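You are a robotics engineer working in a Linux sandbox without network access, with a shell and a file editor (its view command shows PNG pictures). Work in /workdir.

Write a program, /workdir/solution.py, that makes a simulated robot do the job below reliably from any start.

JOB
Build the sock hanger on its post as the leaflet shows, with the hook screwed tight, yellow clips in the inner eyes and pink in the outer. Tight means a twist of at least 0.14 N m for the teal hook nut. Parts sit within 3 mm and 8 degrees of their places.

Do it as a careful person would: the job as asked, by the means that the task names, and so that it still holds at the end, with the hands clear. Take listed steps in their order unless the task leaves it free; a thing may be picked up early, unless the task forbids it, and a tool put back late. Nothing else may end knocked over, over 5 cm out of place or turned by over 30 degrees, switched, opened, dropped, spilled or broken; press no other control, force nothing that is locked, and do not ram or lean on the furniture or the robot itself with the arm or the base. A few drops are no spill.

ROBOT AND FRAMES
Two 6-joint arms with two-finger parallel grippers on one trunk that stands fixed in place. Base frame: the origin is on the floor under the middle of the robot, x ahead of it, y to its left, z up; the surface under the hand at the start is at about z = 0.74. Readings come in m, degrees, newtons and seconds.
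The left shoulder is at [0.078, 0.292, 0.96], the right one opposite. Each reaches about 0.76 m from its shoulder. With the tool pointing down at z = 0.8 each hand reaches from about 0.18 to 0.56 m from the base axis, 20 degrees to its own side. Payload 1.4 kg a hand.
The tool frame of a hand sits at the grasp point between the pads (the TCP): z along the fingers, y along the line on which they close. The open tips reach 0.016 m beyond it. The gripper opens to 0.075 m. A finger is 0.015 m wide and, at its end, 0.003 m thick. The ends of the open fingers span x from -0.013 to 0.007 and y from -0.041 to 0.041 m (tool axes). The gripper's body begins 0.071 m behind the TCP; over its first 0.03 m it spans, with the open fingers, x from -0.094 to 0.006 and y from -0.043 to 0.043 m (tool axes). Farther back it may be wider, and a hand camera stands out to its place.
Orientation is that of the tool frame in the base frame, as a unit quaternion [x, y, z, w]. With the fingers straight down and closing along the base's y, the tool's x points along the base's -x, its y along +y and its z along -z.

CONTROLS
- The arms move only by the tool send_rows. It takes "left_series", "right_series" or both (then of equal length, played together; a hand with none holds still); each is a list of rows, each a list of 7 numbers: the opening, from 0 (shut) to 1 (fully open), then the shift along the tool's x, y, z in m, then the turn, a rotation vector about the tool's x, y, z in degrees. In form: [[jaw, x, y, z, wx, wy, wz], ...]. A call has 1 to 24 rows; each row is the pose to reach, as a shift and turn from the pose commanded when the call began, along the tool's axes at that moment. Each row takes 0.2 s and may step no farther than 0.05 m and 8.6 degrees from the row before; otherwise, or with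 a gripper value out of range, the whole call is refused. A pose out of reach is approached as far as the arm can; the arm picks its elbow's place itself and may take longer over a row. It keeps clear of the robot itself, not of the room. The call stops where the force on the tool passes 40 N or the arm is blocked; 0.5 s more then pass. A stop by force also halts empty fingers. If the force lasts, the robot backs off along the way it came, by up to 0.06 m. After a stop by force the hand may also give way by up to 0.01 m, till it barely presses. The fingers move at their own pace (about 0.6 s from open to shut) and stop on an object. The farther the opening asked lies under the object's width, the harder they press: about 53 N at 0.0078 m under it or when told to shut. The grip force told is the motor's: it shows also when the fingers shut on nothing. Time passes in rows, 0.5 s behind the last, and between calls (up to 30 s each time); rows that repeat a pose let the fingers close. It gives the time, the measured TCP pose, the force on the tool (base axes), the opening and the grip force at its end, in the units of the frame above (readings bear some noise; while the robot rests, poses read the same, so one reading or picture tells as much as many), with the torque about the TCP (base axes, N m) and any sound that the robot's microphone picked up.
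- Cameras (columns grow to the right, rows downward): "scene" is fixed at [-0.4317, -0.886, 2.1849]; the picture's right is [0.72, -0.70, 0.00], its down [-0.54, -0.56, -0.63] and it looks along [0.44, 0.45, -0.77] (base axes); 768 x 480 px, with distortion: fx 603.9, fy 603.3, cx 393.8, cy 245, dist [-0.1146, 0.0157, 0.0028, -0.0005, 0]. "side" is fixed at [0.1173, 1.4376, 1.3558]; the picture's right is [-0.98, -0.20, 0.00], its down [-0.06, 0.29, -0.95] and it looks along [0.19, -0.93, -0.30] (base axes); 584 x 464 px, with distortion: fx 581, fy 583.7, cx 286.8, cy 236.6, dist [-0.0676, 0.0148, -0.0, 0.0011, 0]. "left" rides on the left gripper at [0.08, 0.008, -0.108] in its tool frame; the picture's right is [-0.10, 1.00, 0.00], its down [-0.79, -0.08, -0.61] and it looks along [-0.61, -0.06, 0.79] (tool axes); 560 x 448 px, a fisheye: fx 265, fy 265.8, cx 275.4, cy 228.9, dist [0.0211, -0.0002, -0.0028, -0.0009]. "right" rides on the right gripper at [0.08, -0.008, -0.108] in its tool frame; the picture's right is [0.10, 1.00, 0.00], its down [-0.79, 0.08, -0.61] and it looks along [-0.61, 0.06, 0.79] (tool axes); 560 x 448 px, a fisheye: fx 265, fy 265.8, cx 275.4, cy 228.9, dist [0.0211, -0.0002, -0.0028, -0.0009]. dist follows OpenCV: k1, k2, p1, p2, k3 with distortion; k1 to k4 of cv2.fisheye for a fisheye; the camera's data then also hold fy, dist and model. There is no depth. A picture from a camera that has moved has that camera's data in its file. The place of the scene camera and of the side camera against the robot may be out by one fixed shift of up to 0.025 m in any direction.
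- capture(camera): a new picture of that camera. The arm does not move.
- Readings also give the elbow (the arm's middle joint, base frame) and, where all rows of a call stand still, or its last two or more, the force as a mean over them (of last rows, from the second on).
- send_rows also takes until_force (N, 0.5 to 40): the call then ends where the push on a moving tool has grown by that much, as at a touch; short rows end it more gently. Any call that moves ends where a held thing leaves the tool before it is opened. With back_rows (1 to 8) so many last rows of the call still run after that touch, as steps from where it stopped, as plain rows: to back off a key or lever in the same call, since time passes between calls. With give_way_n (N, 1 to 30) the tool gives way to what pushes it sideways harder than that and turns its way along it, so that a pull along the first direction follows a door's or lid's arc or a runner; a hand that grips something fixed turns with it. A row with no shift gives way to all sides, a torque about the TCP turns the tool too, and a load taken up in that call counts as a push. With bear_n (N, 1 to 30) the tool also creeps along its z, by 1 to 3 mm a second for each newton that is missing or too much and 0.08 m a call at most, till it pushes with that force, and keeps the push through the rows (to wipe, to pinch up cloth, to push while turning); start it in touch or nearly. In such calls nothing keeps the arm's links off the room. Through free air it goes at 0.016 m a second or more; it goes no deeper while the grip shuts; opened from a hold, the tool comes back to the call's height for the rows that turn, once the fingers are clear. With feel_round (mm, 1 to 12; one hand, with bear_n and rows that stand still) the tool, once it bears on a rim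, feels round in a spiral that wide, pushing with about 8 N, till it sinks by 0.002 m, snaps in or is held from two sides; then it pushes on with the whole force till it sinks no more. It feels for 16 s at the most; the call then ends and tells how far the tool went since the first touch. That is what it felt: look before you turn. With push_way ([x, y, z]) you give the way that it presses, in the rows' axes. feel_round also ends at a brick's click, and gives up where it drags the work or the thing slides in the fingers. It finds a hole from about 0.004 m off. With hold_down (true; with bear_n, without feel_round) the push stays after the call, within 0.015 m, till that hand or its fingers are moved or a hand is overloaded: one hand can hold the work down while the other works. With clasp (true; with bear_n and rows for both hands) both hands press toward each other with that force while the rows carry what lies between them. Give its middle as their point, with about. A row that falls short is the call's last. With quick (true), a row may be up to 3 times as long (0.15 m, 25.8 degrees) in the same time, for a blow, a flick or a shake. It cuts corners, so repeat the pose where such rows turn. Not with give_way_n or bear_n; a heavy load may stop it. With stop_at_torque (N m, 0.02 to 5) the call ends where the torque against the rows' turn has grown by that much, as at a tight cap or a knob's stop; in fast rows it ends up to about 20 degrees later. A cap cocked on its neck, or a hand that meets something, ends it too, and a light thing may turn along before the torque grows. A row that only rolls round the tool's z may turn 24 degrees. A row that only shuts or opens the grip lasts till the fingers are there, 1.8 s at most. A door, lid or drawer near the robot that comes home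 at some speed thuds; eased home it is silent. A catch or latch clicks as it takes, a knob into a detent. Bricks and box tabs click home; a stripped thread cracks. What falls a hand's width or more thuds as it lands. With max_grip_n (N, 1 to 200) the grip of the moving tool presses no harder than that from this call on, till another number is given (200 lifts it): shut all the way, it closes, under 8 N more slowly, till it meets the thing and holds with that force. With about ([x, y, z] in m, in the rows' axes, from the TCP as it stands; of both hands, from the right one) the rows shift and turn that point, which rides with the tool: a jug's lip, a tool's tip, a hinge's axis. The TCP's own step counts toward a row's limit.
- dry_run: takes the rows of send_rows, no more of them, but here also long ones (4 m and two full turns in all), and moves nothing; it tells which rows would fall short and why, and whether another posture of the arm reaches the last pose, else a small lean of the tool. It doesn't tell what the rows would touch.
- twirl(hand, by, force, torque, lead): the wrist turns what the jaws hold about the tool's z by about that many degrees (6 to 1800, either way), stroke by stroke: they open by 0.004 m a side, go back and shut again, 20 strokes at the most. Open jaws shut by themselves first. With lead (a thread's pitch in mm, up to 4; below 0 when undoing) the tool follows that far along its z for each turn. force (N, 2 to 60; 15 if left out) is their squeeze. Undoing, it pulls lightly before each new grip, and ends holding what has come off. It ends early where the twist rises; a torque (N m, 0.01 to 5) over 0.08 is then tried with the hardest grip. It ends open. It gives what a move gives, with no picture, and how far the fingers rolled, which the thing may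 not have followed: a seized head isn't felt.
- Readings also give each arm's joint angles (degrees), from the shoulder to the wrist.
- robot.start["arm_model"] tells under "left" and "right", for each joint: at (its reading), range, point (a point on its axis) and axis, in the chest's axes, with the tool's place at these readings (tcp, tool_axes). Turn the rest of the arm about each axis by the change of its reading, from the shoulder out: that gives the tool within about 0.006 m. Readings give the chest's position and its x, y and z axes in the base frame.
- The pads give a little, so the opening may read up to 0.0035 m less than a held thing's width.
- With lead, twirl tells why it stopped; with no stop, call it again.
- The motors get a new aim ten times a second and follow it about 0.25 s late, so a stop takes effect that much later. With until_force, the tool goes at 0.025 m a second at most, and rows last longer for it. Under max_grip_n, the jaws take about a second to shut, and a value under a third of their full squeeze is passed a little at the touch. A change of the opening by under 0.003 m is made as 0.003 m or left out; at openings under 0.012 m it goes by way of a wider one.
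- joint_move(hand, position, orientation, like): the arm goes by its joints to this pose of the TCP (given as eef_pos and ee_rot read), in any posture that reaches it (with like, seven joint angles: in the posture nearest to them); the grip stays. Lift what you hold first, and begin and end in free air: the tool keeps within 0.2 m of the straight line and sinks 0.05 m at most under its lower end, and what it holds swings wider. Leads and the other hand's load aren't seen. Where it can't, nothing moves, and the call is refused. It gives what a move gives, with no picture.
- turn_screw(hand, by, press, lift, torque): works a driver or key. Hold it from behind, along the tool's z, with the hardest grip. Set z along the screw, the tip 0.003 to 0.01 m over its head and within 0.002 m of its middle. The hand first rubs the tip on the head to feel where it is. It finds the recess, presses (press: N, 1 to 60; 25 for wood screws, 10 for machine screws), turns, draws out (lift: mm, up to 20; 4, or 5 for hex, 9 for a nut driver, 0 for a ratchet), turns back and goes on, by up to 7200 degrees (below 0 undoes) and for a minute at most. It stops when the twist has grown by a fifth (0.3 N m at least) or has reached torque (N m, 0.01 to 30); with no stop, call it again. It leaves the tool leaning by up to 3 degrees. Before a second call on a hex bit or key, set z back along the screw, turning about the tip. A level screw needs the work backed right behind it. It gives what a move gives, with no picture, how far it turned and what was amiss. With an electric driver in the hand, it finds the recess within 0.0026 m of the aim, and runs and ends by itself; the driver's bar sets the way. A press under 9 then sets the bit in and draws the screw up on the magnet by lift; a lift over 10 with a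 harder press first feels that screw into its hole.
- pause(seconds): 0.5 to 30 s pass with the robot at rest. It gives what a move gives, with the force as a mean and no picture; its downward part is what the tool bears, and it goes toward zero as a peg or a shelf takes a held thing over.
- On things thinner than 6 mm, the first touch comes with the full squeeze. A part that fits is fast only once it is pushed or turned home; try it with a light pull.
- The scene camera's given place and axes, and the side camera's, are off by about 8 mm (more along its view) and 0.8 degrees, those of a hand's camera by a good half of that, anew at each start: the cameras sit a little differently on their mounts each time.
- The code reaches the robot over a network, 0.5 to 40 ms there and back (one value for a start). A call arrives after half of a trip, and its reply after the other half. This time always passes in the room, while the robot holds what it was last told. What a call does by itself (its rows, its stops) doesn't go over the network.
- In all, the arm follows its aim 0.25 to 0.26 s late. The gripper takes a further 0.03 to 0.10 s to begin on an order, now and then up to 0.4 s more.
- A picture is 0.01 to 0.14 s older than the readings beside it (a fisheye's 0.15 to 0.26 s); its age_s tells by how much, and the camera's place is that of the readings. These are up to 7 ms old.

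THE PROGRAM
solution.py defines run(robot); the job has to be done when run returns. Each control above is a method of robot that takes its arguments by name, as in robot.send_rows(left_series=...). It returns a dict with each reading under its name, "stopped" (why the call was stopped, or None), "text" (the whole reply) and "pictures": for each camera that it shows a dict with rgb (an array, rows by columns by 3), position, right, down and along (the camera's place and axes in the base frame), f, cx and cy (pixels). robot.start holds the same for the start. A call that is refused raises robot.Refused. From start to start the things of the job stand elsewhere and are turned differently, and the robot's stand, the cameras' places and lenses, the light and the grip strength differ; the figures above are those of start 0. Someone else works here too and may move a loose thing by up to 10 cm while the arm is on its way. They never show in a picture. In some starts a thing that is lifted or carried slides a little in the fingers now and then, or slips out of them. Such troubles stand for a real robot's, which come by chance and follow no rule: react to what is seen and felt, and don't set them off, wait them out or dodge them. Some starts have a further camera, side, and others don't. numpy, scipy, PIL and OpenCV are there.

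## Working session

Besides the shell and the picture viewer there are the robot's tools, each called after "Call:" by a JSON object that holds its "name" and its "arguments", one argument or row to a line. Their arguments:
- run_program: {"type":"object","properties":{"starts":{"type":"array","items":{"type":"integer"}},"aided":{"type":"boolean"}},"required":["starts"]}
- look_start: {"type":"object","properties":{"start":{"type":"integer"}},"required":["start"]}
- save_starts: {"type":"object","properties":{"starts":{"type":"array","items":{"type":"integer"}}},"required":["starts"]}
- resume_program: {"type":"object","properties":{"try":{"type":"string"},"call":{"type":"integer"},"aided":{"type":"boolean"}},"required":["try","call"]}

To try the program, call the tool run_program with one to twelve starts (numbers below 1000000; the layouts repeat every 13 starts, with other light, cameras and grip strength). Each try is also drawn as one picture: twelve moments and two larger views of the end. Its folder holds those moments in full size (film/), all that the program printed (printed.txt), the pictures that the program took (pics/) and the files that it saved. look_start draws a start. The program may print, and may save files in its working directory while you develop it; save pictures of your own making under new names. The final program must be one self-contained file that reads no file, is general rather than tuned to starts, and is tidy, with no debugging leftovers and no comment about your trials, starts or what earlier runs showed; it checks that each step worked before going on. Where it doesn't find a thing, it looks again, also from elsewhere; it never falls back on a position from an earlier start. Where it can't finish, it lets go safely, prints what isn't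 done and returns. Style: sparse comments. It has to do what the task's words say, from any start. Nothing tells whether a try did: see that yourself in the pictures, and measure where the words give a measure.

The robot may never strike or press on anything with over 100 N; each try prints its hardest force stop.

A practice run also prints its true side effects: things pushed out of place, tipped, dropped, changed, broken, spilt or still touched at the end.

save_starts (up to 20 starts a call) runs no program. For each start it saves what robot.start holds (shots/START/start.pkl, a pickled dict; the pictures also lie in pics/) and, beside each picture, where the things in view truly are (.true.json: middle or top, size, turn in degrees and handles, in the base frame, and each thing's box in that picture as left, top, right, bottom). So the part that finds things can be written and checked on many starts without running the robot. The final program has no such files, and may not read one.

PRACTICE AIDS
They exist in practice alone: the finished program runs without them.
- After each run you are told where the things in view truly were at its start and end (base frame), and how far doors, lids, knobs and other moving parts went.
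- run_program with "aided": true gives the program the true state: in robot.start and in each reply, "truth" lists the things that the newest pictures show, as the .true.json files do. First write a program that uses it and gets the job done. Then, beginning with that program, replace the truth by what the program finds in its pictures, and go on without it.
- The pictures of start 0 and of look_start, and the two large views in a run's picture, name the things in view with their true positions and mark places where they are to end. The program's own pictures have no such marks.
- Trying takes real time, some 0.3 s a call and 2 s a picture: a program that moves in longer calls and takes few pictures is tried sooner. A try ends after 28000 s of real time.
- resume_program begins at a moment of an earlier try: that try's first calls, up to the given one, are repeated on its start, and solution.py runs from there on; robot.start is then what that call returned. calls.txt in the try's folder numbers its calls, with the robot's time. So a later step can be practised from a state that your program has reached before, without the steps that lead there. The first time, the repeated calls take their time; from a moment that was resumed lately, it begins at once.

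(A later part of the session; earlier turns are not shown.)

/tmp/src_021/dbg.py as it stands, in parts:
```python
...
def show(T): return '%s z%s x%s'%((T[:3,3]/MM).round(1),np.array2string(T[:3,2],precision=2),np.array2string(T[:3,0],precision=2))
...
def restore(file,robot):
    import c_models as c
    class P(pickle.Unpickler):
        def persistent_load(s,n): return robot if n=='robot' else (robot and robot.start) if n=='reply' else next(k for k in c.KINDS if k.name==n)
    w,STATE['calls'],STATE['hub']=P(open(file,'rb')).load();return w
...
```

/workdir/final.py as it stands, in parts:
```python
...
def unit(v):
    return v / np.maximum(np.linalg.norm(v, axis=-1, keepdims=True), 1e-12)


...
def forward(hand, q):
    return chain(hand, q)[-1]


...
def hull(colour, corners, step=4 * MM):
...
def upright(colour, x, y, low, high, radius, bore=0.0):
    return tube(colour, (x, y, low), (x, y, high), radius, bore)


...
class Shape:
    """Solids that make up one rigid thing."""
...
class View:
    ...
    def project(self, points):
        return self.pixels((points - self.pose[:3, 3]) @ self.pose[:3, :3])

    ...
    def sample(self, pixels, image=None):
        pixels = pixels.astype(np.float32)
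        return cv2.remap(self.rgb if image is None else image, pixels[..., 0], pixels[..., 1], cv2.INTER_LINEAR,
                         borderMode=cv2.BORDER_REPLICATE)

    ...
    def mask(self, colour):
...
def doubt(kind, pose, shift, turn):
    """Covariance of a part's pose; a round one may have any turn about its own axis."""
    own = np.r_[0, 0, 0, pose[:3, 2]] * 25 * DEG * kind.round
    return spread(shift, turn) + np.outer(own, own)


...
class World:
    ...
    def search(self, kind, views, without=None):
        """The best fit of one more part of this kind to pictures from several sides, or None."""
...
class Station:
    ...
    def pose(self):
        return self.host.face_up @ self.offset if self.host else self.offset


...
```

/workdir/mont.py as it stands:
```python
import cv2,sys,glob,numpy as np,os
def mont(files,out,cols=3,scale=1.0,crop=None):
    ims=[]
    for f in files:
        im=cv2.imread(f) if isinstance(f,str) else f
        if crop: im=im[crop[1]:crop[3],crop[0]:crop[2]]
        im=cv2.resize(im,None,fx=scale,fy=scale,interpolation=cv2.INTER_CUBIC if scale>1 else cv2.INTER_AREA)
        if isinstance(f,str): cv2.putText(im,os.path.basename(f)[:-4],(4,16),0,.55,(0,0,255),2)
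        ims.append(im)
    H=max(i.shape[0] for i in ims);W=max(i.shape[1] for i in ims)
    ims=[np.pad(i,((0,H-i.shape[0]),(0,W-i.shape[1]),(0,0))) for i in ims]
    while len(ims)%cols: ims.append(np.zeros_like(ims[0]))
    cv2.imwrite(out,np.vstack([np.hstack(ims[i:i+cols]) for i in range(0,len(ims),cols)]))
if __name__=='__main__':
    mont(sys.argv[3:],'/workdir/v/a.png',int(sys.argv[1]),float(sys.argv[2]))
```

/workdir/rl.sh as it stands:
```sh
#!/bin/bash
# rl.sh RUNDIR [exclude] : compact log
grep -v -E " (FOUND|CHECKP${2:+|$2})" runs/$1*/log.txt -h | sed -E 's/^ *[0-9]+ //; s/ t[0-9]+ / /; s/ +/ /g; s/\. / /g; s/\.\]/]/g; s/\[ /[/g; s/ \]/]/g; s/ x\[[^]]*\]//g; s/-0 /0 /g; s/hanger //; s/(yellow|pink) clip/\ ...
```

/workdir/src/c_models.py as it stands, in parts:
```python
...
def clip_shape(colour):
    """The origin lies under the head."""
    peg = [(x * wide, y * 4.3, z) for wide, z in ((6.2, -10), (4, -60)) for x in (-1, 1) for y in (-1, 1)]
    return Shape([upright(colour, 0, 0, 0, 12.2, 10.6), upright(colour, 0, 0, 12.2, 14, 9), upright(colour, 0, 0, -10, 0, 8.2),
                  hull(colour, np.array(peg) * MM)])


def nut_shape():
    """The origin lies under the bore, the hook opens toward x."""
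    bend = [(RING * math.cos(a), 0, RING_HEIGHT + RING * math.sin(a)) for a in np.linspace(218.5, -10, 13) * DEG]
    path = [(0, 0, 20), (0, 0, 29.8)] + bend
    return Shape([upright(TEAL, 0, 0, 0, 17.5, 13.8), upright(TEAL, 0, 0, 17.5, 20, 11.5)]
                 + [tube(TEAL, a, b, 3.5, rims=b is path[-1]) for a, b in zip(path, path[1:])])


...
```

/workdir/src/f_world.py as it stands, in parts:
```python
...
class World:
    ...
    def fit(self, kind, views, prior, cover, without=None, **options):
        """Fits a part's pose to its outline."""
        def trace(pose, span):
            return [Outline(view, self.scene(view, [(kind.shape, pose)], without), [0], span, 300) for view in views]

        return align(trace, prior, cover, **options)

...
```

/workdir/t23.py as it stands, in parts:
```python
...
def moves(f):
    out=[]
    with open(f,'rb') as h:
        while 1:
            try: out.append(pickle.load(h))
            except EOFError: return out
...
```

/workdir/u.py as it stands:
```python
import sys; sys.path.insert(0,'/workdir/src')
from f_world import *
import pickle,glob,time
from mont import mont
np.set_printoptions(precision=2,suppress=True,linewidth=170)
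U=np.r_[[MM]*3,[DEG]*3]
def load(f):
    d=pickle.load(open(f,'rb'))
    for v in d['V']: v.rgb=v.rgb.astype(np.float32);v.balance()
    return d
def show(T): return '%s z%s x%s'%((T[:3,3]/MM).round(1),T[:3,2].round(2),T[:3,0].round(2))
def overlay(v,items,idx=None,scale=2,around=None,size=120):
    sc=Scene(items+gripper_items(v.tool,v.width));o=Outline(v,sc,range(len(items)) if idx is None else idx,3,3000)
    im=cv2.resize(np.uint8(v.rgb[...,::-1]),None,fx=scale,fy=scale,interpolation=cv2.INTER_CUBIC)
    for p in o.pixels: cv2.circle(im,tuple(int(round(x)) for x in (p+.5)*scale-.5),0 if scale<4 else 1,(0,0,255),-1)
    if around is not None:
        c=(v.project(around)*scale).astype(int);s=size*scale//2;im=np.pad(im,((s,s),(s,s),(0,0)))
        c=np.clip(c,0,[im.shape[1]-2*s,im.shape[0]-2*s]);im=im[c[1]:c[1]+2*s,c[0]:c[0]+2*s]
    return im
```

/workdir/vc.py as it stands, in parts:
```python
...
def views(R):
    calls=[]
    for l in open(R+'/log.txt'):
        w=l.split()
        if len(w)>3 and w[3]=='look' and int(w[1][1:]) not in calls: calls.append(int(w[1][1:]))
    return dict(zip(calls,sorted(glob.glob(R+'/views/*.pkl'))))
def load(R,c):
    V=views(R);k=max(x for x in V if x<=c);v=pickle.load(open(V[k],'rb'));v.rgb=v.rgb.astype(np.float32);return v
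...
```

```bash
cd /workdir && ./rl.sh 022_start0 look | awk '{c=substr($1,2)+0; if ((c>=468&&c<=473)||(c>=498&&c<=536)) print}' | cut -c1-100 | head -70; python3 vc.py 022_start0 0.84 f 460 464 466 468 470 533
```

```text
c468 cf yellow 0.00 0 abs 0.00 [0 0 0 0 0 0]
c468 cf yellow 0.00 0 abs 0.00 [0 0 0 0 0 0]
c468 TRUTH [-96 -204 808] yaw -24 tilt 9 m-t [1 -1.2 -1.3]
c468 line [0 -0.2 0.2] [0.2 0 -0.2]
c470 cf yellow 0.00 0 abs 0.00 [-0.4 -0.2 0.4 0.2 0.4 -0]
c470 cf yellow 0.00 0 abs 0.00 [-0.3 -3 0.7 3.1 0.2 -0]
c470 TRUTH [-96 -203 800] yaw -23 tilt 9 m-t [0 -1.9 -0.9]
c470 seat [-0.7 0 5.1 0.2 0.7 0] [-1 4.5 5.1]
c473 cf yellow 0.68 41 abs 0.01 [0.9 -2 -0.7 -4.6 -3.5 0.1]
c473 cf yellow 0.71 40 abs 0.01 [1.5 -4.2 -0.7 -3 -3.2 0]
c473 TRUTH [-93 -205 857] yaw -14 tilt 2 m-t [3.6 -4.6 -1.1]
c473 MISHAP the yellow did not go in
c499 cf yellow 0.82 51 abs 0.00 [0.2 0.3 -0.5 0.9 -0.3 -0.3]
c499 TRUTH [49 154 784] yaw 152 tilt 85 m-t [0.9 -2.4 -1]
c506 cf yellow 0.73 45 abs 0.01 [-0.1 0.3 -0.1 1.1 -0.7 -0]
c506 cf yellow 0.73 47 abs 0.01 [-0.2 0.6 -0.9 -3.8 -1.9 0]
c506 TRUTH [-97 -201 867] yaw -20 tilt 1 m-t [3.7 -3.9 0.1]
c508 cf yellow 0.68 44 abs 0.01 [-0.2 -0.7 -0.5 -1.5 -1 0]
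c508 cf yellow 0.78 49 abs 0.01 [-0.8 2.3 -1.2 -7.2 -2.4 0]
c508 TRUTH [-98 -200 855] yaw -20 tilt 1 m-t [3.3 -4.8 -0.8]
c508 line [1.9 -4.4 -2] [-7.1 -2.4 0.2]
c511 cf yellow 0.64 44 abs 0.01 [0.2 -0.3 0.1 -0.9 0 -0]
c511 cf yellow 0.78 45 abs 0.01 [1.1 -3.3 0.4 0.5 1 0]
c511 TRUTH [-97 -200 856] yaw -20 tilt 8 m-t [3.9 -8.2 1]
c514 cf yellow 0.69 43 abs 0.01 [0 0.1 0 0.1 0.1 0]
c514 cf yellow 0.74 42 abs 0.00 [0.5 -1.3 0.1 1.1 0.6 0]
c514 TRUTH [-101 -196 859] yaw -10 tilt 8 m-t [4.9 -7.2 -0.9]
c516 cf yellow 0.59 35 abs 0.01 [0 0.2 0 0.3 0.3 -0]
c516 cf yellow 0.67 37 abs 0.00 [-0.4 0.6 0.6 9 3.4 -0.1]
c516 TRUTH [-100 -197 855] yaw -9 tilt 7 m-t [4.5 -6.8 -0.6]
c516 line [-0.8 1.4 -2] [0.4 0.6 0.3]
c518 cf yellow 0.49 18 abs 0.03 [0.1 -0.2 0.1 -0.5 -0.1 -0]
c518 cf yellow 0.69 22 abs 0.02 [1.6 -4.6 0.5 1.5 1.6 0]
c518 TRUTH [-100 -198 810] yaw -10 tilt 7 m-t [6.1 -11.1 -0.4]
c518 line [1.4 -4.4 3.1] [1.3 1.6 0.1]
c521 cf yellow 0.66 19 abs 0.02 [0 -0.4 0.2 -0.5 0.1 -0]
c521 cf yellow 0.75 21 abs 0.02 [1.6 -3.9 0.7 1.8 1.2 0]
c521 TRUTH [-99 -198 810] yaw -10 tilt 4 m-t [5.3 -11.4 -0.2]
c521 line [1.2 -4.1 3.3] [-1.4 -0.4 0]
c524 cf yellow 0.74 23 abs 0.02 [0.4 -0.5 0.1 -0.7 -0.4 0]
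c524 cf yellow 0.69 20 abs 0.02 [1.6 -3.3 0.6 1.4 0.7 -0]
c524 TRUTH [-100 -198 809] yaw -10 tilt 2 m-t [6.3 -11.5 0.8]
c527 cf yellow 0.75 45 abs 0.00 [0 -0.1 0.2 -0.3 -1.1 0]
c527 cf yellow 0.60 33 abs 0.00 [0.2 -1.1 0.4 -2.2 -1.6 0]
c527 TRUTH [-99 -197 864] yaw -14 tilt 5 m-t [4.2 -6.6 0.8]
c529 cf yellow 0.81 47 abs 0.00 [0.1 0.2 0 0.1 0 0]
c529 TRUTH [-99 -198 856] yaw -14 tilt 5 m-t [3.7 -6.3 0.5]
c529 line [-0.3 0.7 0] [0 0 -0]
c531 cf yellow 0.83 25 abs 0.00 [-0.1 -0.1 0.2 -0.7 -0.4 0]
c531 TRUTH [-99 -199 808] yaw -14 tilt 5 m-t [4.4 -6.9 0.5]
c531 line [0.3 -0.7 2] [-0.8 -0.5 -0]
c533 cf yellow 0.83 19 abs 0.00 [0 0 0 0 0 0]
c533 TRUTH [-99 -201 802] yaw -14 tilt 4 m-t [4.4 -7.9 0.4]
c533 seat [0.3 -3.6 8.4 -0.8 -0.3 -0.3] [-2.6 2.5 1.7]
c536 cf yellow 0.79 44 abs 0.00 [-0.3 0.7 -0.3 1.7 0.9 0]
c536 cf yellow 0.81 44 abs 0.00 [-0.2 0.6 -0.2 2.3 1.2 0]
c536 TRUTH [-99 -194 861] yaw -9 tilt 2 m-t [5.8 -8.8 -0]
```

View /workdir/v/a.png

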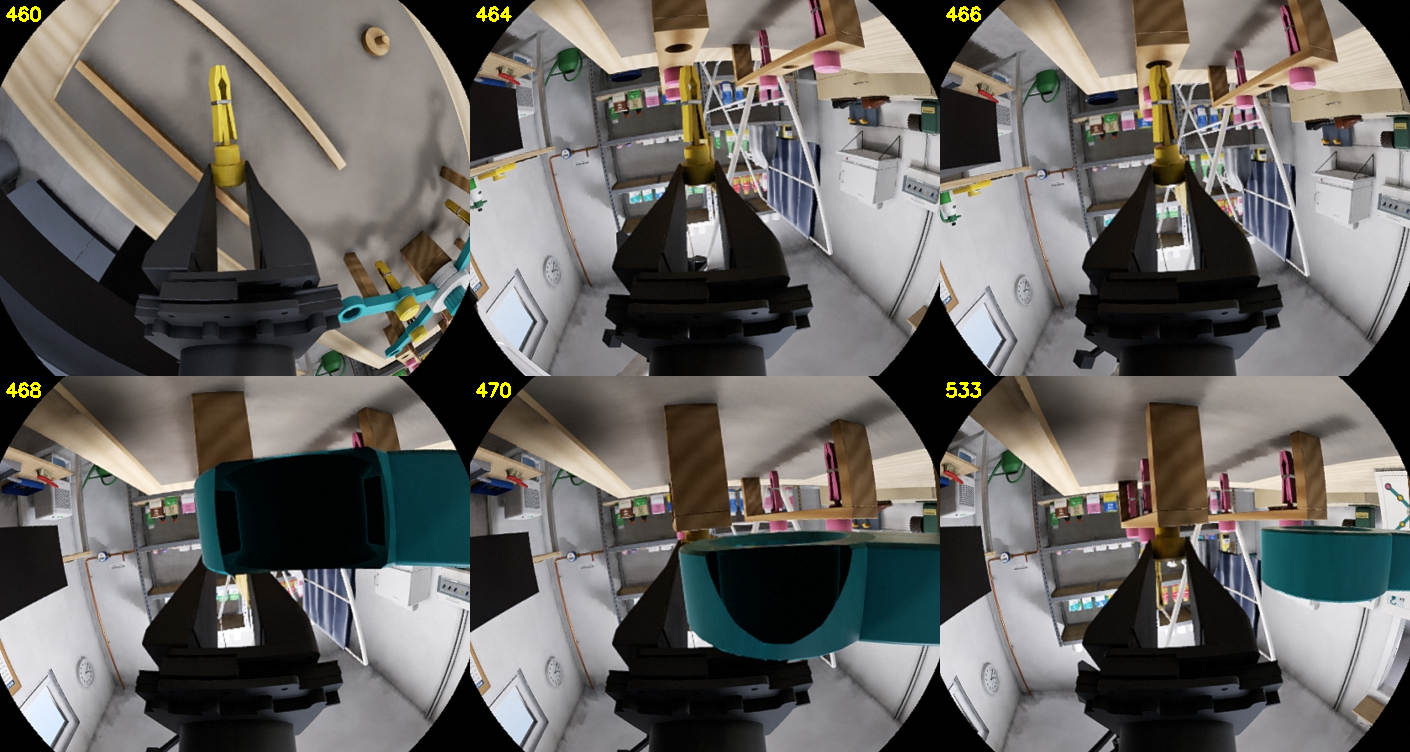

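```bash
cd /workdir && cat > t33.py <<'E'
from vc import *
R='/workdir/runs/022_start0';ims=[]
for c in map(int,sys.argv[1:]):
    v=load(R,c);m=v.mask(YELLOW);m[:, :200]=0;m[:,350:]=0;m[260:]=0
    n,l,st,ce=cv2.connectedComponentsWithStats(np.uint8(m));k=1+st[1:,4].argmax();x,y=ce[k].astype(int)
    im=np.pad(v.rgb.astype(np.uint8),((90,90),(90,90),(0,0)))[y+10:y+170,x+60:x+120,::-1]
    ims.append(cv2.resize(np.ascontiguousarray(im),None,fx=4.5,fy=4.5,interpolation=cv2.INTER_CUBIC))
mont(ims,'/workdir/v/a.png',5,1)
E
python3 t33.py 460 499 593 334 699
```

```text
(no output)
```

View /workdir/v/a.png

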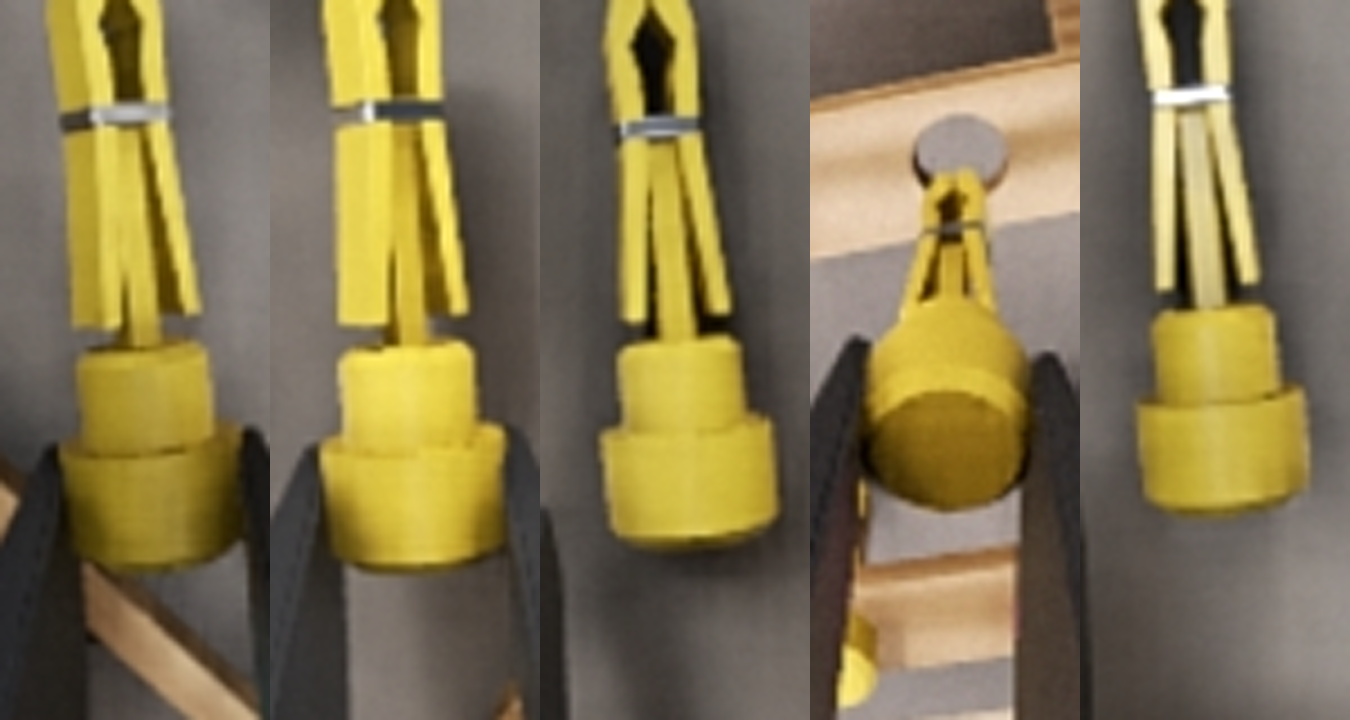

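```bash
cd /workdir && cat > t34.py <<'E'
from vc import *
from j_build import *
R='/workdir/runs/022_start0';ims=[];V=views(R)
cps=sorted(int(f.split('/')[-1][:-4]) for f in glob.glob(R+'/cp/*.pkl'))
for c in map(int,sys.argv[1:]):
    w=restore(R+'/cp/%d.pkl'%max(x for x in cps if x<=c),None);W=w.world
    p=[p for p in W.parts if p.kind in CLIPS and p.pose[2,3]<.77][0]
    ks=[k for k in V if k>c][:2];vs=[load(R,k) for k in ks]
    f=W.fit(p.kind,vs,p.pose,doubt(p.kind,p.pose,(1,1,.3),1),p,spans=(9,6,3));T=f.pose;v=vs[1]
    z=T[:3,2];side=unit(np.cross(z,v.pose[:3,3]-T[:3,3]));print(c,f.share,show(T),'roll seen',math.atan2(side@T[:3,1],side@T[:3,0])/DEG)
    S=9;zz,ss=np.meshgrid(np.arange(18,-66,-1/S),np.arange(-14,14,1/S),indexing='ij')
    im=np.ascontiguousarray(v.sample(v.project(T[:3,3]+(zz[...,None]*z+ss[...,None]*side)*MM)).astype(np.uint8)[...,::-1])
    for h in range(-60,16,10): cv2.line(im,(0,(18-h)*S),(12,(18-h)*S),(0,0,255));cv2.putText(im,str(h),(0,(18-h)*S-2),0,.4,(0,0,255))
    for x in (-10,-5,0,5,10):
        for h in range(-64,18,2): cv2.circle(im,((14+x)*S,(18-h)*S),1,(255,0,0),-1)
    ims.append(im)
mont(ims,'/workdir/v/a.png',6,1)
E
python3 t34.py 450 490 584 690 812
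```

```text
450 0.8214285714285714 [-87.3 249.1 759.6] z[-0.63 -0.77  0.11] x[-0.34  0.4   0.85] roll seen 56.23007280454818
490 0.8613138686131386 [ 56.7 173.8 759.6] z[0.38 0.92 0.1 ] x[ 0.87 -0.33 -0.36] roll seen -24.351358462962796
584 0.8043478260869565 [ 37.1 148.4 761.4] z[0.37 0.92 0.09] x[ 0.91 -0.38  0.15] roll seen 5.096332820596343
690 0.7851851851851852 [ 73.7 187.1 759.5] z[-0.66 -0.74  0.13] x[-0.75  0.66 -0.03] roll seen -5.05494989513653
812 0.8529411764705882 [-71.8 261.3 759.7] z[0.5  0.86 0.12] x[-0.87  0.49  0.06] roll seen 172.72081136628933
```

View /workdir/v/a.png

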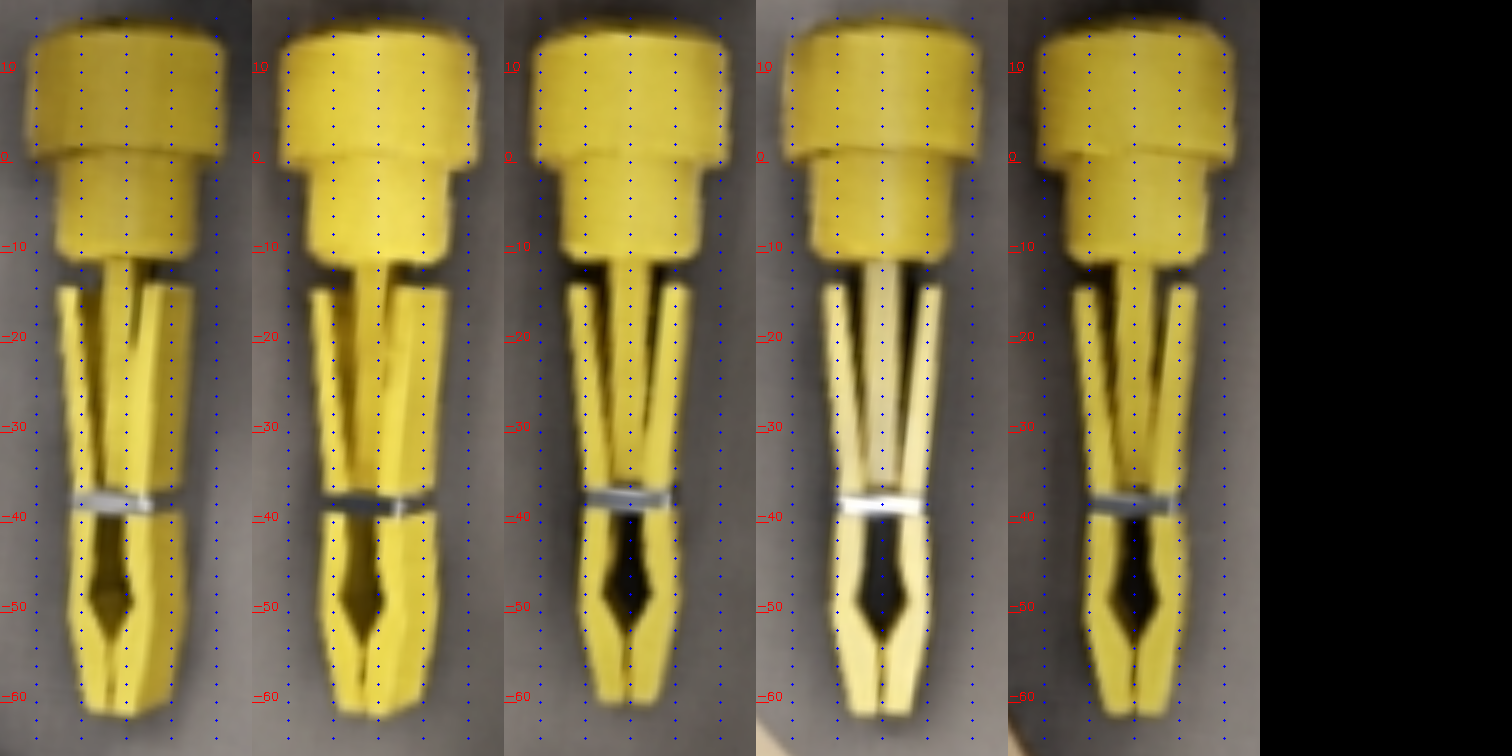

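```bash
cd /workdir && python3 - <<'E'
p='src/c_models.py';s=open(p).read()
a=s.index('    peg = [(x * wide');b=s.index('def nut_shape')
s=s[:a]+'''    def peg(*cuts):
        return hull(colour, np.array([(x * wide, y * 4, z) for wide, z in cuts for x in (-1, 1) for y in (-1, 1)]) * MM, 3 * MM)

    return Shape([upright(colour, 0, 0, 0, 12.2, 10.6), upright(colour, 0, 0, 12.2, 14, 9), upright(colour, 0, 0, -10.3, 0, 7.5),
                  upright(colour, 0, 0, -13.7, -10.3, 2), peg((6.4, -13.7), (4.5, -37.5)), peg((4.5, -37.5), (5.3, -49), (2.9, -60))])


'''+s[b:]
open(p,'w').write(s)
E
python3 t34.py 450 490 584 690 812 | cut -c1-70;  ./rl.sh 022_start10 "look|confirm|TRUTH|twist|grip|line" | head -44 | cut -c1-125
```

```text
450 0.8895348837209303 [-87.2 249.1 759.7] z[-0.63 -0.77  0.11] x[-0.4
490 0.8914285714285715 [ 56.6 173.6 759.8] z[0.38 0.92 0.09] x[ 0.83 -
584 0.8117647058823529 [ 37.1 148.3 761.4] z[0.37 0.92 0.1 ] x[ 0.91 -
690 0.8171428571428572 [ 73.8 187.2 759.6] z[-0.66 -0.74  0.13] x[-0.7
812 0.9107142857142857 [-71.8 261.2 759.8] z[0.5  0.86 0.12] x[-0.87  
c8 board [np.float64(0.31), np.float64(0.29), np.float64(0.78)] 621
c16 board [np.float64(0.81)] 545
c108 STEP yellow [-95.4 -314.6 817.6] z[0.15 0.41 0.9] right at [-92 -309 834] tilt 26 head -83 c9.3 [-95 -313 817] z[0 0 1]
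c125 MISHAP the hand was held up
c236 STEP yellow [10.8 102.4 759.8] z[-0.85 -0.51 0.11] right at [6 99 771] tilt 4 head 31 c15.6 [-125 -63.8 759.2] z[0 0.99 
c253 seat [-2.1 0.5 -2.8 0.1 0.4 1.1] [-0.5 -0.3 3.9]
c256 STEP yellow [-127.6 -62.2 758.6] z[-0.01 0.99 0.13] right at [-128 -51 769] tilt 13 head 91 c8.8 [-95 -313 817] z[0 0 1]
c282 seat [2.1 0.6 0.3 -1 6.2 0.1] [-1.3 2.6 2.9]
c285 STEP arm [-134.7 255.9 758.9] z[0 0 1] right at [-108 256 771] tilt 20 head 0 c6.1 [14.2 14.2 817] z[0 0 1]
c302 seat [1.3 1.1 -0.9 -0.2 0.2 0.1] [0.7 0.5 0.9]
c305 STEP arm [-134.8 198.7 759] z[0 0 1] right at [-108 199 771] tilt 20 head 0 c6.1 [14.2 -14.2 817] z[0 0 1]
c328 seat [2.2 -1.1 0 -0.2 -0.2 0] [2.6 0.7 0.3]
c331 STEP arm [-134.7 313.2 758.7] z[0 0.01 1] right at [-48 313 771] tilt 0 head 0 c7.4 [-14.2 14.2 817] z[0 0 1]
c350 seat [0.6 0.1 0.4 0.1 -0.6 -0] [-0.2 -1 1.3]
c353 STEP arm [-134.8 370.3 759] z[0 -0.01 1] left at [-44 370 773] tilt 20 head 0 c15.0 [-11 199 759] z[0 0 1]
c370 seat [-1.5 5.7 1 1 -0.1 0.2] [-2.4 1.9 2.8]
c373 STEP arm [-11.9 203.7 760.2] z[-0.01 0.01 1] right at [-40 204 772] tilt 11 head 0 c6.6 [-14.2 -14.2 817] z[0 0 1]
c397 seat [0.6 0.1 0.3 0 -0.4 -0.1] [-0.4 -0.4 0.4]
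c406 STEP clamp disc [65.1 235.2 756.8] z[0 -0.01 1] right at [64 236 774] tilt 20 head -33 c7.6 [0 0 827] z[0 0 1]
c422 seat [1 0.1 1.5 0.7 -2 -0.3] [-0.4 0.9 4]
c430 STEP hook nut [-29.3 456.3 753.8] z[-0.52 -0.86 -0] right at [-36 445 760] tilt 40 head 59 c7.3 [0 0 841.4] z[0 0 1]
c454 seat [0 0.1 0.7 -0.1 -0.3 0.2] [-0.7 1.4 2.6]
c465 screw right 13.392497753751096 20.0
c575 STEP yellow [-94.9 -204.6 817.4] z[0.01 0 1] right at [-93 -205 834] tilt 1 head -21 c8.5 [-51.4 54.2 827] z[-0.01 -0.01
c605 seat [0.1 -0.4 0.1 0 0 -0] [0.1 0.9 0.7]
c608 STEP yellow [15.2 -258.9 817] z[0 0.01 1] right at [14 -260 834] tilt 0 head -132 c8.8 [-54.2 -51.5 827.1] z[0.02 -0.02 
c631 seat [0.8 -0.2 0.2 -0.1 -0.1 -0.3] [0.7 -1.5 2.8]
c634 STEP yellow [-94 -313.2 816.7] z[0.01 -0.01 1] right at [-93 -315 834] tilt 1 head -50 c8.9 [51.5 -55 826.5] z[-0.03 -0.
c655 MISHAP the hand was held up
c778 STEP yellow [85.7 282.8 759.3] z[-0.43 -0.9 0.1] right at [95 303 769] tilt 34 head 64 c11.3 [55.1 51.7 827] z[-0.04 0.0
c796 MISHAP the hand was held up
c817 STEP yellow [15.6 -367.2 816.5] z[0.01 0 1] right at [8 -371 829] tilt 70 head 27 c11.5 [55.2 51.3 826.5] z[-0.02 0.03 1
c832 MISHAP the yellow is askew in the fingers
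c854 STEP yellow [-124 35.1 759.9] z[-0.66 0.74 0.13] right at [-132 45 769] tilt 22 head 132 c8.9 [54.7 51.5 826.6] z[-0.04 
c886 seat [-1.6 2.5 1.4 -1 -3.3 -0.2] [0 1.6 2.2]
c889 STEP yellow [60.4 169.5 759.9] z[-0.99 0.06 0.14] right at [55 170 771] tilt 2 head -4 c24.3 [-80.6 194.7 759.2] z[-0.5 
c902 seat [0 -1.5 0.5 -0.4 -0.1 0.4] [-0.3 -1.4 6.6]
c905 STEP yellow [-81 193.3 760.8] z[-0.5 0.86 0.13] right at [-87 203 771] tilt 13 head 120 c17.1 [-95 -205 817] z[0 0 1]
c921 MISHAP the yellow is askew in the fingers
c939 STEP yellow [-41.1 138.8 759.6] z[-0.71 0.7 0.11] right at [-49 147 770] tilt 14 head 135 c17.3 [-95 -205 817] z[0 0 1]
c959 MISHAP the yellow is askew in the fingers
c974 STEP yellow [33.5 293 759.4] z[0.31 -0.95 0.08] right at [37 282 769] tilt 15 head -72 c17.5 [-95 -205 817] z[0 0 1]
c999 MISHAP the hand was held up
c1017 STEP yellow [42.3 192.2 759.2] z[-0.7 0.7 0.12] right at [34 200 769] tilt 13 head 135 c17.4 [-95 -205 817] z[0 0 1]
```

```bash
cd /workdir && ./rl.sh 022_start3 "look|confirm|TRUTH|twist|line" | head -42 | cut -c1-125
```

```text
c8 board [np.float64(0.7), np.float64(0.69), np.float64(0.69), np.float64(0.28), np.float64(0.34), np.float64(0.3), np.float6
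c16 board [np.float64(0.72), np.float64(0.72), np.float64(0.73), np.float64(0.36), np.float64(0.44), np.float64(0.23), np.flo
c37 STEP yellow [-62.4 -183.2 759.4] z[0.52 0.84 0.13] right at [-57 -174 770] tilt 12 head 58 c9.9 [-95 -205 817] z[0 0 1]
c46 grip 20.3 of 21.2 miss [1.8 1.4 1.3]
c49 MISHAP the yellow did not go in
c65 STEP yellow [-138.1 -10.1 759.4] z[-0.01 -0.99 0.15] right at [-138 -21 770] tilt 11 head -91 c9.0 [-95 -205 817] z[0 0 1
c73 grip 20.1 of 21.2 miss [0.6 -0.9 0.3]
c94 seat [0.4 -0.8 2.1 -0.9 -0.3 -0.3] [-1.2 0.8 1.3]
c97 STEP pink [33.8 -203.9 759.8] z[-0.25 -0.96 0.12] right at [46 -159 767] tilt 13 head 75 c22.9 [-125 -63.8 759.2] z[0 0.9
c108 grip 9.5 of 10.0 miss [1 1.1 0.2]
c113 STOPPED stopped in row 6 (right hand): the force on the tool passed its limit at 40 N (the readings are from after the s
c114 MISHAP the hand was stopped: stopped in row 6 (right hand): the force on the tool passed its limit at 40 N (the readings
c115 STOPPED stopped in row 4 (right hand): the force on the tool passed its limit at 40 N (the readings are from after the s
c117 STOPPED stopped in row 4 (right hand): the force on the tool passed its limit at 40 N (the readings are from after the s
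c122 STOPPED stopped in row 5 (right hand): the force on the tool passed its limit at 40 N (the readings are from after the s
c137 STEP pink [64.6 -239.8 759.1] z[-0.23 -0.96 0.12] right at [63 -246 770] tilt 17 head -104 c18.6 [-125 -128.8 759.2] z[0
c140 STOPPED stopped (right hand): the force on the tool passed its limit at 40 N (the readings are from after the stop); the
c140 MISHAP the hand was stopped: None
c149 STEP pink [66.7 -240.4 759.5] z[-0.21 -0.97 0.1] right at [72 -216 769] tilt 6 head -102 c20.0 [-125 -128.8 759.2] z[0 0
c152 MISHAP the hand was stopped: None
c164 STEP pink [66.5 -240.5 759.2] z[-0.22 -0.97 0.11] right at [73 -214 769] tilt 13 head 77 c20.7 [-130.6 -65.3 759.2] z[-0
c167 STOPPED stopped in row 2 (right hand): the force on the tool passed its limit at 40 N (the readings are from after the s
c168 MISHAP the hand was stopped: stopped in row 2 (right hand): the force on the tool passed its limit at 40 N (the readings
c174 STEP pink [66.8 -240.2 758.7] z[-0.22 -0.97 0.11] right at [66 -246 770] tilt 16 head -103 c21.6 [-125 -128.8 759.2] z[0
c177 STOPPED stopped in row 6 (right hand): the force on the tool passed its limit at 40 N (the readings are from after the s
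c178 MISHAP the hand was stopped: stopped in row 6 (right hand): the force on the tool passed its limit at 40 N (the readings
c192 STEP pink [66.6 -240.3 759.5] z[-0.22 -0.97 0.11] right at [72 -216 769] tilt 7 head -103 c23.2 [-125 -128.8 759.2] z[0 
c194 STOPPED stopped in row 23 (right hand): the force on the tool passed its limit at 40 N (the readings are from after the 
c195 MISHAP the hand was stopped: stopped in row 23 (right hand): the force on the tool passed its limit at 40 N (the reading
c208 STEP pink [66.4 -240.2 759.1] z[-0.2 -0.97 0.15] right at [65 -245 770] tilt 1 head 78 c20.0 [-125 -63.8 759.2] z[0 0.99
c211 MISHAP the hand was stopped: None
c220 STEP pink [66.8 -240 759] z[-0.22 -0.97 0.12] right at [66 -245 770] tilt 3 head 77 c23.0 [-125 -63.8 759.2] z[0 0.99 0.
c223 MISHAP the hand was stopped: None
c230 STEP pink [66.7 -240.2 758.9] z[-0.23 -0.97 0.13] right at [73 -214 768] tilt 13 head 77 c24.3 [-130.6 -65.3 759.2] z[-0
c233 MISHAP the hand was stopped: None
c240 STEP pink [66.6 -240.2 758.8] z[-0.22 -0.97 0.12] right at [65 -248 770] tilt 7 head -103 c25.0 [-125 -128.8 759.2] z[0 
c243 STOPPED stopped in row 5 (right hand): the force on the tool passed its limit at 40 N (the readings are from after the s
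c244 MISHAP the hand was stopped: stopped in row 5 (right hand): the force on the tool passed its limit at 40 N (the readings
c258 STEP pink [66.3 -240.1 759.1] z[-0.21 -0.97 0.15] right at [71 -217 767] tilt 1 head -102 c27.0 [-125 -128.8 759.2] z[0 
c262 MISHAP the hand was stopped: None
c263 STOPPED stopped in row 5 (right hand): the force on the tool passed its limit at 40 N (the readings are from after the s
c277 STEP pink [66.7 -240.3 759.2] z[-0.22 -0.97 0.11] right at [77 -196 767] tilt 7 head -103 c24.0 [-125 -63.8 759.2] z[0 0
```

```bash
cd /workdir && cat > mv.py <<'E'
"""mv.py RUN c0 c1: recorded moves"""
from u import *
R=glob.glob('/workdir/runs/%s*'%sys.argv[1])[0];f=open(R+'/moves.pkl','rb');np.set_printoptions(precision=1)
try:
    while 1:
        c,h,start,path,before,aim,q,lead,way,free=pickle.load(f)
        if int(sys.argv[2])<=c<=int(sys.argv[3]): print(c,h[0],len(path),'from',(start/DEG).round(),'to',(path[-1]/DEG).round(),'miss',(q-path[-1])/DEG,(forward(h,path[-1])[:3,3]).round(2).tolist())
except EOFError: pass
E
python3 mv.py 022_start3 105 155; grep -A1 -E "^--- (113|115|140|152) " runs/022_start3/replies.txt | cut -c1-420; echo; python3 mv.py 022_start10 120 126;python3 mv.py 022_start10 650 656; python3 mv.py 022_start10 792 797
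```

```text
105 r 3 from [ -2.  56.  61.  54. -11. -74.] to [ -2.  59.  60.  54. -11. -74.] miss [ 0.1 -0.  -0.1 -0.5  0.2  0.2] [0.57, -0.33, 0.79]
107 r 3 from [ -2.  59.  60.  53. -11. -74.] to [ -1.  61.  60.  51. -11. -74.] miss [-0.1 -0.1  0.2  0.1 -0.   0. ] [0.57, -0.32, 0.77]
109 r 3 from [ -1.  61.  61.  51. -11. -74.] to [ -1.  65.  51.  56. -11. -74.] miss [-0.1 -0.  -0.1 -0.2 -0.  -0. ] [0.59, -0.32, 0.77]
110 r 4 from [ -1.  65.  51.  56. -11. -74.] to [ -1.  63.  49.  60. -11. -74.] miss [ 0.1 -0.1  0.5 -0.5  0.2  0.1] [0.59, -0.32, 0.8]
112 r 4 from [ -1.  63.  49.  60. -11. -74.] to [ -6.  70.  31.  72. -11. -79.] miss [ 0.1 -0.7  0.4 -1.1  0.2  0.2] [0.6, -0.36, 0.82]
119 r 5 from [ -5.  72.  31.  68. -11. -78.] to [ -5.  73.  35.  63. -11. -78.] miss [-0.   0.1  0.2 -0.1  0.  -0. ] [0.61, -0.36, 0.77]
121 r 4 from [ -5.  73.  35.  62. -11. -78.] to [ -6.  71.  32.  67. -11. -79.] miss [-0.1 -0.2 -1.5  0.7 -0.1 -0.1] [0.61, -0.37, 0.8]
124 r 5 from [ -6.  71.  31.  67. -11. -79.] to [ -4.  46.  66.  50.   5. -74.] miss [-0.   1.6 -0.8  0.8 -0.  -0.2] [0.57, -0.39, 0.88]
128 r 27 from [ -4.  46.  66.  50.   5. -74.] to [ -8.  58.  42.  70.  12. 103.] miss [ 0.1  0.2 -0.5 -0.   0.  -0.3] [0.6, -0.37, 0.88]
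131 r 29 from [ -8.  58.  41.  70.  12. 103.] to [ -0.  52.  56.  60.  12. -88.] miss [-0.   0.4 -0.1 -0.1  0.4  0.1] [0.59, -0.38, 0.88]
134 r 27 from [ -0.  53.  55.  60.  12. -88.] to [-4. 53. 49. 66. 18. 95.] miss [ 0.1 -0.2 -0.5  0.6  0.  -0.1] [0.6, -0.35, 0.89]
136 r 16 from [-4. 52. 49. 66. 18. 95.] to [-15.  43.  70.  42. -10. -13.] miss [ 0.1  0.5  0.  -0.   0.2 -0.1] [0.56, -0.41, 0.88]
139 r 17 from [-15.  43.  71.  42. -10. -13.] to [-10.  67.  20.  86.  18.  96.] miss [  0.2  -1.8   6.3 -18.7   0.2   0.1] [0.59, -0.41, 0.89]
141 r 6 from [-10.  69.  30.  64.  18.  96.] to [-17.  58.  42.  69.  -6.  77.] miss [ 0.   2.9 -1.3  1.6  0.2  0.1] [0.58, -0.4, 0.88]
144 r 26 from [-17.  61.  40.  70.  -5.  77.] to [  5.  45.  71.  49.  22. -74.] miss [ 0.2 -0.1  0.6 -0.2  0.2  0.4] [0.56, -0.36, 0.88]
148 r 28 from [  6.  45.  72.  48.  23. -75.] to [ -1.  52.  50.  69.  22. 110.] miss [ 0.   0.4 -0.7  0.6 -0.2  0. ] [0.59, -0.33, 0.89]
151 r 5 from [ -1.  52.  49.  70.  22. 110.] to [-11.  73.  29.  74.   7.  95.] miss [ 0.4 -0.6 -4.5 -2.1 -0.4  0.1] [0.6, -0.38, 0.8]
153 r 5 from [-10.  70.  26.  67.   7.  95.] to [-11.  48.  62.  56.   7. 103.] miss [ 0.2  1.8 -0.1  0.9 -0.1  0.1] [0.59, -0.38, 0.88]
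--- 113 send_rows {} 
 t: 228.2
--
--- 115 send_rows {} 
 t: 230.2
--
--- 140 joint_move {'hand': 'right', 'position': [0.6483410489512117, -0.41432712738277266, 0.8940893700247009], 'like': [-10.1, 65.5, 0.0, 26.3, 67.2, 108.1, 96.3], 'orientation': [0.794364598302814, 0.5593739926798553, 0.009898534187675412, 0.23661707524509187]} 
 t: 283.0
--
--- 152 joint_move {'hand': 'right', 'position': [0.6313878810546257, -0.38130729151223347, 0.8349052058569495], 'like': [-10.5, 72.2, 0.0, 24.2, 71.4, 96.8, 94.6], 'orientation': [0.7916840097013148, 0.5987505738086433, 0.027384586820356927, 0.1182550783338602]} 
 t: 312.6

120 r 10 from [-36.  30.  78.  62.  21.  44.] to [-49.  35.  74.  70.   2.  66.] miss [-0.   0.1 -0.1  0.   0.  -0. ] [0.35, -0.58, 0.91]
122 r 3 from [-49.  35.  74.  71.   2.  66.] to [-49.  35.  77.  68.   2.  66.] miss [-0.   0.  -0.1  0.1  0.   0.2] [0.35, -0.58, 0.9]
124 r 7 from [-49.  35.  77.  68.   2.  67.] to [-49.  38.  84.  58.   3.  66.] miss [-0.5 -3.1 -2.3  2.5 -0.5 -0.6] [0.35, -0.58, 0.85]
126 r 3 from [-49.  34.  81.  61.   2.  66.] to [-49.  33.  78.  65.   2.  66.] miss [-0.1 -0.1  0.4 -0.2  0.  -0. ] [0.35, -0.59, 0.91]
651 r 3 from [-7. 39. 68. 71.  2. 74.] to [-7. 40. 65. 74.  3. 75.] miss [-0.1 -0.3  0.4 -0.5 -0.2 -0. ] [0.49, -0.32, 0.91]
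652 r 3 from [-7. 40. 66. 74.  3. 75.] to [-7. 40. 67. 72.  3. 75.] miss [ 0.  -0.2  0.4 -0.2  0.1 -0. ] [0.49, -0.32, 0.9]
654 r 7 from [-7. 40. 68. 72.  3. 75.] to [-6. 42. 76. 62.  4. 75.] miss [-0.3 -3.6 -2.5  3.5 -0.4 -0.2] [0.49, -0.32, 0.85]
656 r 3 from [-7. 38. 73. 66.  4. 75.] to [-7. 37. 69. 70.  4. 75.] miss [ 0.  -0.1  0.3 -0.2  0.1 -0. ] [0.5, -0.32, 0.92]
793 r 3 from [ 34.  45.  89.  51.  51. -82.] to [ 34.  47.  89.  49.  51. -82.] miss [ 0.   0.3 -0.5  0.5  0.  -0. ] [0.48, -0.2, 0.86]
795 r 7 from [ 34.  47.  89.  50.  51. -82.] to [ 34.  52.  92.  39.  52. -84.] miss [ 0.4 -1.  -0.7  2.8  3.3  0.5] [0.48, -0.2, 0.81]
797 r 3 from [ 35.  51.  92.  42.  56. -83.] to [ 35.  49.  91.  45.  56. -83.] miss [-0.   0.1 -0.2 -0.   0.1 -0.1] [0.48, -0.2, 0.86]
```

```bash
cd /workdir && grep -A22 -E "^--- 113 " runs/022_start3/replies.txt | cut -c1-150 | head -24; cat > t35.py <<'E'
from u import *
import re
for R in sorted(glob.glob('runs/022*')):
    D=[]
    for blk in open(R+'/replies.txt').read().split('--- ')[1:]:
        m=re.search(r'right_joint angles: \[(.*?)\]',blk);f=re.search(r'right_contact_force: \[(.*?)\]',blk)
        if m and f: D.append((eval(m[1])[3],np.linalg.norm(eval(f[1])),'passed its limit' in blk))
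    D=np.array(D);out=[]
    for lo in range(15,60,5):
        k=(D[:,0]>=lo)&(D[:,0]<lo+5)
        if k.any(): out.append('%d:n%d f%.0f/%.0f s%d'%(lo,k.sum(),np.median(D[k,1]),D[k,1].max(),D[k,2].sum()))
    print(R[-7:],' | '.join(out))
E
python3 t35.py
```

```text
--- 113 send_rows {} 
 t: 228.2
left_eef_pos: [0.2417, 0.5157, 1.0257]
left_ee_rot: [-0.423, 0.903, 0.035, 0.07]
left_contact_force: [0.5, 0.1, 0.8]
left_torque: [0.0, -0.01, -0.02]
left_width: 0.075
left_grip_force: 0.1
left_joint angles: [-49.8, 4.5, 0.0, 88.6, 78.0, 90.3, 0.4]
left_elbow: [0.0863, 0.3309, 1.223]
right_eef_pos: [0.6363, -0.3614, 0.8685]
right_ee_rot: [-0.597, 0.78, -0.034, 0.183]
right_contact_force: [1.8, 0.3, -1.0]
right_torque: [-0.01, -0.07, 0.01]
right_width: 0.0095
right_grip_force: 58.8
right_joint angles: [-5.1, 65.6, 0.0, 30.2, 65.7, 78.8, -78.1]
right_elbow: [0.3191, -0.323, 1.0691]
right joints allow a turn about the tool's z of: [0.0, -30.0]
chest position: [0.0001, -0.0002, 0.9599]
chest axes: [[1.0, 0.0, 0.0], [0.0, 1.0, 0.0], [0.0, 0.0, 1.0]]
stops so far: 1, the hardest at 40 N
stopped in row 6 (right hand): the force on the tool passed its limit at 40 N (the readings are from after the stop); the commanded pose is now the me
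_start0 20:n2 f7/8 s0 | 25:n2 f17/27 s0 | 40:n5 f3/7 s0 | 45:n15 f4/10 s0 | 50:n9 f4/6 s0 | 55:n29 f4/9 s0
start10 20:n2 f3/4 s0 | 25:n2 f3/3 s0 | 30:n2 f3/4 s0 | 35:n3 f3/3 s0 | 40:n5 f5/8 s0 | 45:n22 f4/10 s0 | 50:n36 f2/6 s0 | 55:n44 f3/9 s0
_start3 20:n2 f6/6 s0 | 25:n44 f8/33 s8 | 30:n45 f6/32 s11 | 35:n21 f5/10 s0 | 40:n21 f5/8 s0 | 45:n44 f5/12 s0 | 50:n81 f4/11 s0 | 55:n62 f3/8 s0
_start7 30:n2 f4/7 s0 | 35:n3 f2/6 s0 | 40:n3 f2/2 s0 | 45:n7 f2/5 s0 | 50:n32 f3/6 s0 | 55:n28 f4/6 s0
```

```bash
cd /workdir && ./rl.sh 022_start10 look | awk '{c=substr($1,2)+0; if ((c>=634&&c<=670)||(c>=785&&c<=797)||(c>=826&&c<=832)) print}' | cut -c1-100 | head -70; python3 vc.py 022_start10 1.35 p 644 653 794 829 832 921
```

```text
c634 cf yellow 0.98 46 abs 0.05 [1.2 -0.8 2.7 -0.4 -0.6 -0]
c634 TRUTH [-53 -53 804] yaw 147 tilt 0 m-t [-0.4 1.1 2.1]
c634 STEP yellow [-94 -313.2 816.7] z[0.01 -0.01 1] right at [-93 -315 834] tilt 1 head -50 c8.9 [51
c636 cf yellow 0.80 28 abs 0.00 [-0.9 -0.7 -0.4 0.2 -0.9 -0]
c638 cf yellow 0.90 28 abs 0.00 [0.2 -0.3 -0.2 -1.6 -0.8 -0]
c640 grip 20.4 of 21.2 miss [0.5 0 0.1]
c642 cf yellow 0.81 44 abs 0.01 [-0.4 0.2 -0.4 -0.1 0.8 -0]
c642 TRUTH [-87 -315 864] yaw -176 tilt 0 m-t [-7.8 1.6 -0.4]
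c645 cf yellow 0.78 40 abs 0.02 [-0.1 0 0.1 0.3 0.5 0]
c645 cf yellow 0.81 46 abs 0.07 [0.4 -0.1 -0.8 7.4 0.2 0.1]
c645 TRUTH [52 -53 875] yaw 153 tilt 4 m-t [-2 -1 0.5]
c647 cf yellow 0.76 44 abs 0.03 [0.1 0.5 0.2 3.6 -0.6 0]
c647 cf yellow 0.76 44 abs 0.05 [0.7 -0.4 -1.3 6.1 -0.6 0.1]
c647 TRUTH [53 -54 865] yaw 153 tilt 4 m-t [-1.2 1 1.1]
c647 cf arm 0.96 70 abs 0.00 [0 0.2 -0.5 -1.3 1.1 0]
c647 line [1 4.3 0.7] [5 -1.7 -0.1]
c650 cf yellow 0.81 47 abs 0.05 [0.1 -0.1 -0.2 0.2 -0.2 0]
c650 TRUTH [55 -56 868] yaw 153 tilt 2 m-t [-1.7 0.8 0.5]
c650 cf arm 0.94 76 abs 0.00 [0 -0.2 -0.2 -0.9 0.8 -0.1]
c650 line [2.4 0 3] [1 -1.2 0.2]
c653 cf yellow 0.77 44 abs 0.04 [0.1 0 0 0.4 0.2 -0]
c653 cf yellow 0.87 39 abs 0.09 [0.1 0.3 -0.1 6.5 0.5 -0]
c653 TRUTH [52 -56 864] yaw 153 tilt 3 m-t [-0.3 1.5 1.7]
c653 cf arm 0.91 79 abs 0.00 [-0.1 0.3 -0.4 -0.5 0.4 0]
c653 line [0.5 0.4 0.4] [0.8 -0.3 -0.1]
c655 MISHAP the hand was held up
c664 cf yellow 0.03 2 abs 0.88 [-0.1 0 0 0 0 0]
c670 cf arm 0.91 216 abs 0.01 [0.6 0.4 1 0.8 -0.3 1.1]
c786 grip 13.6 of 11.0 miss [-0.9 -0.6 -1.3]
c788 cf yellow 0.98 43 abs 0.02 [-0.3 0.3 -0.1 0 -0.1 -0.9]
c788 TRUTH [87 305 783] yaw -29 tilt 85 m-t [8.2 -1.4 0.2]
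c792 cf yellow 1.00 36 abs 0.01 [0 0 1 -0.7 0.1 -0]
c792 TRUTH [53 51 874] yaw -6 tilt 2 m-t [1 -1.4 3]
c794 cf yellow 0.95 39 abs 0.00 [0 0.2 0.4 -0.3 0 -0]
c794 TRUTH [55 53 864] yaw -6 tilt 2 m-t [1.3 -1.6 2.8]
c794 cf arm 0.87 77 abs 0.00 [-0.4 0.6 -0.2 -0.6 0 1.5]
c794 line [1.6 -0.9 0.8] [0 0.3 -1.4]
c796 MISHAP the hand was held up
c827 cf yellow 0.79 49 abs 0.03 [-1.3 -0.2 1.2 0.3 1.5 0]
c827 cf yellow 0.76 48 abs 0.03 [-2.1 -0.8 1.1 1 0.5 0]
c827 TRUTH [24 -364 863] yaw -95 tilt 2 m-t [-7.5 0.3 0.1]
c832 cf yellow 0.84 51 abs 0.35 [0 -0.2 0 -0.5 0.1 -0]
c832 cf yellow 0.84 52 abs 0.35 [0.1 -0.2 0 -0.5 0.1 -0]
c832 MISHAP the yellow is askew in the fingers
```

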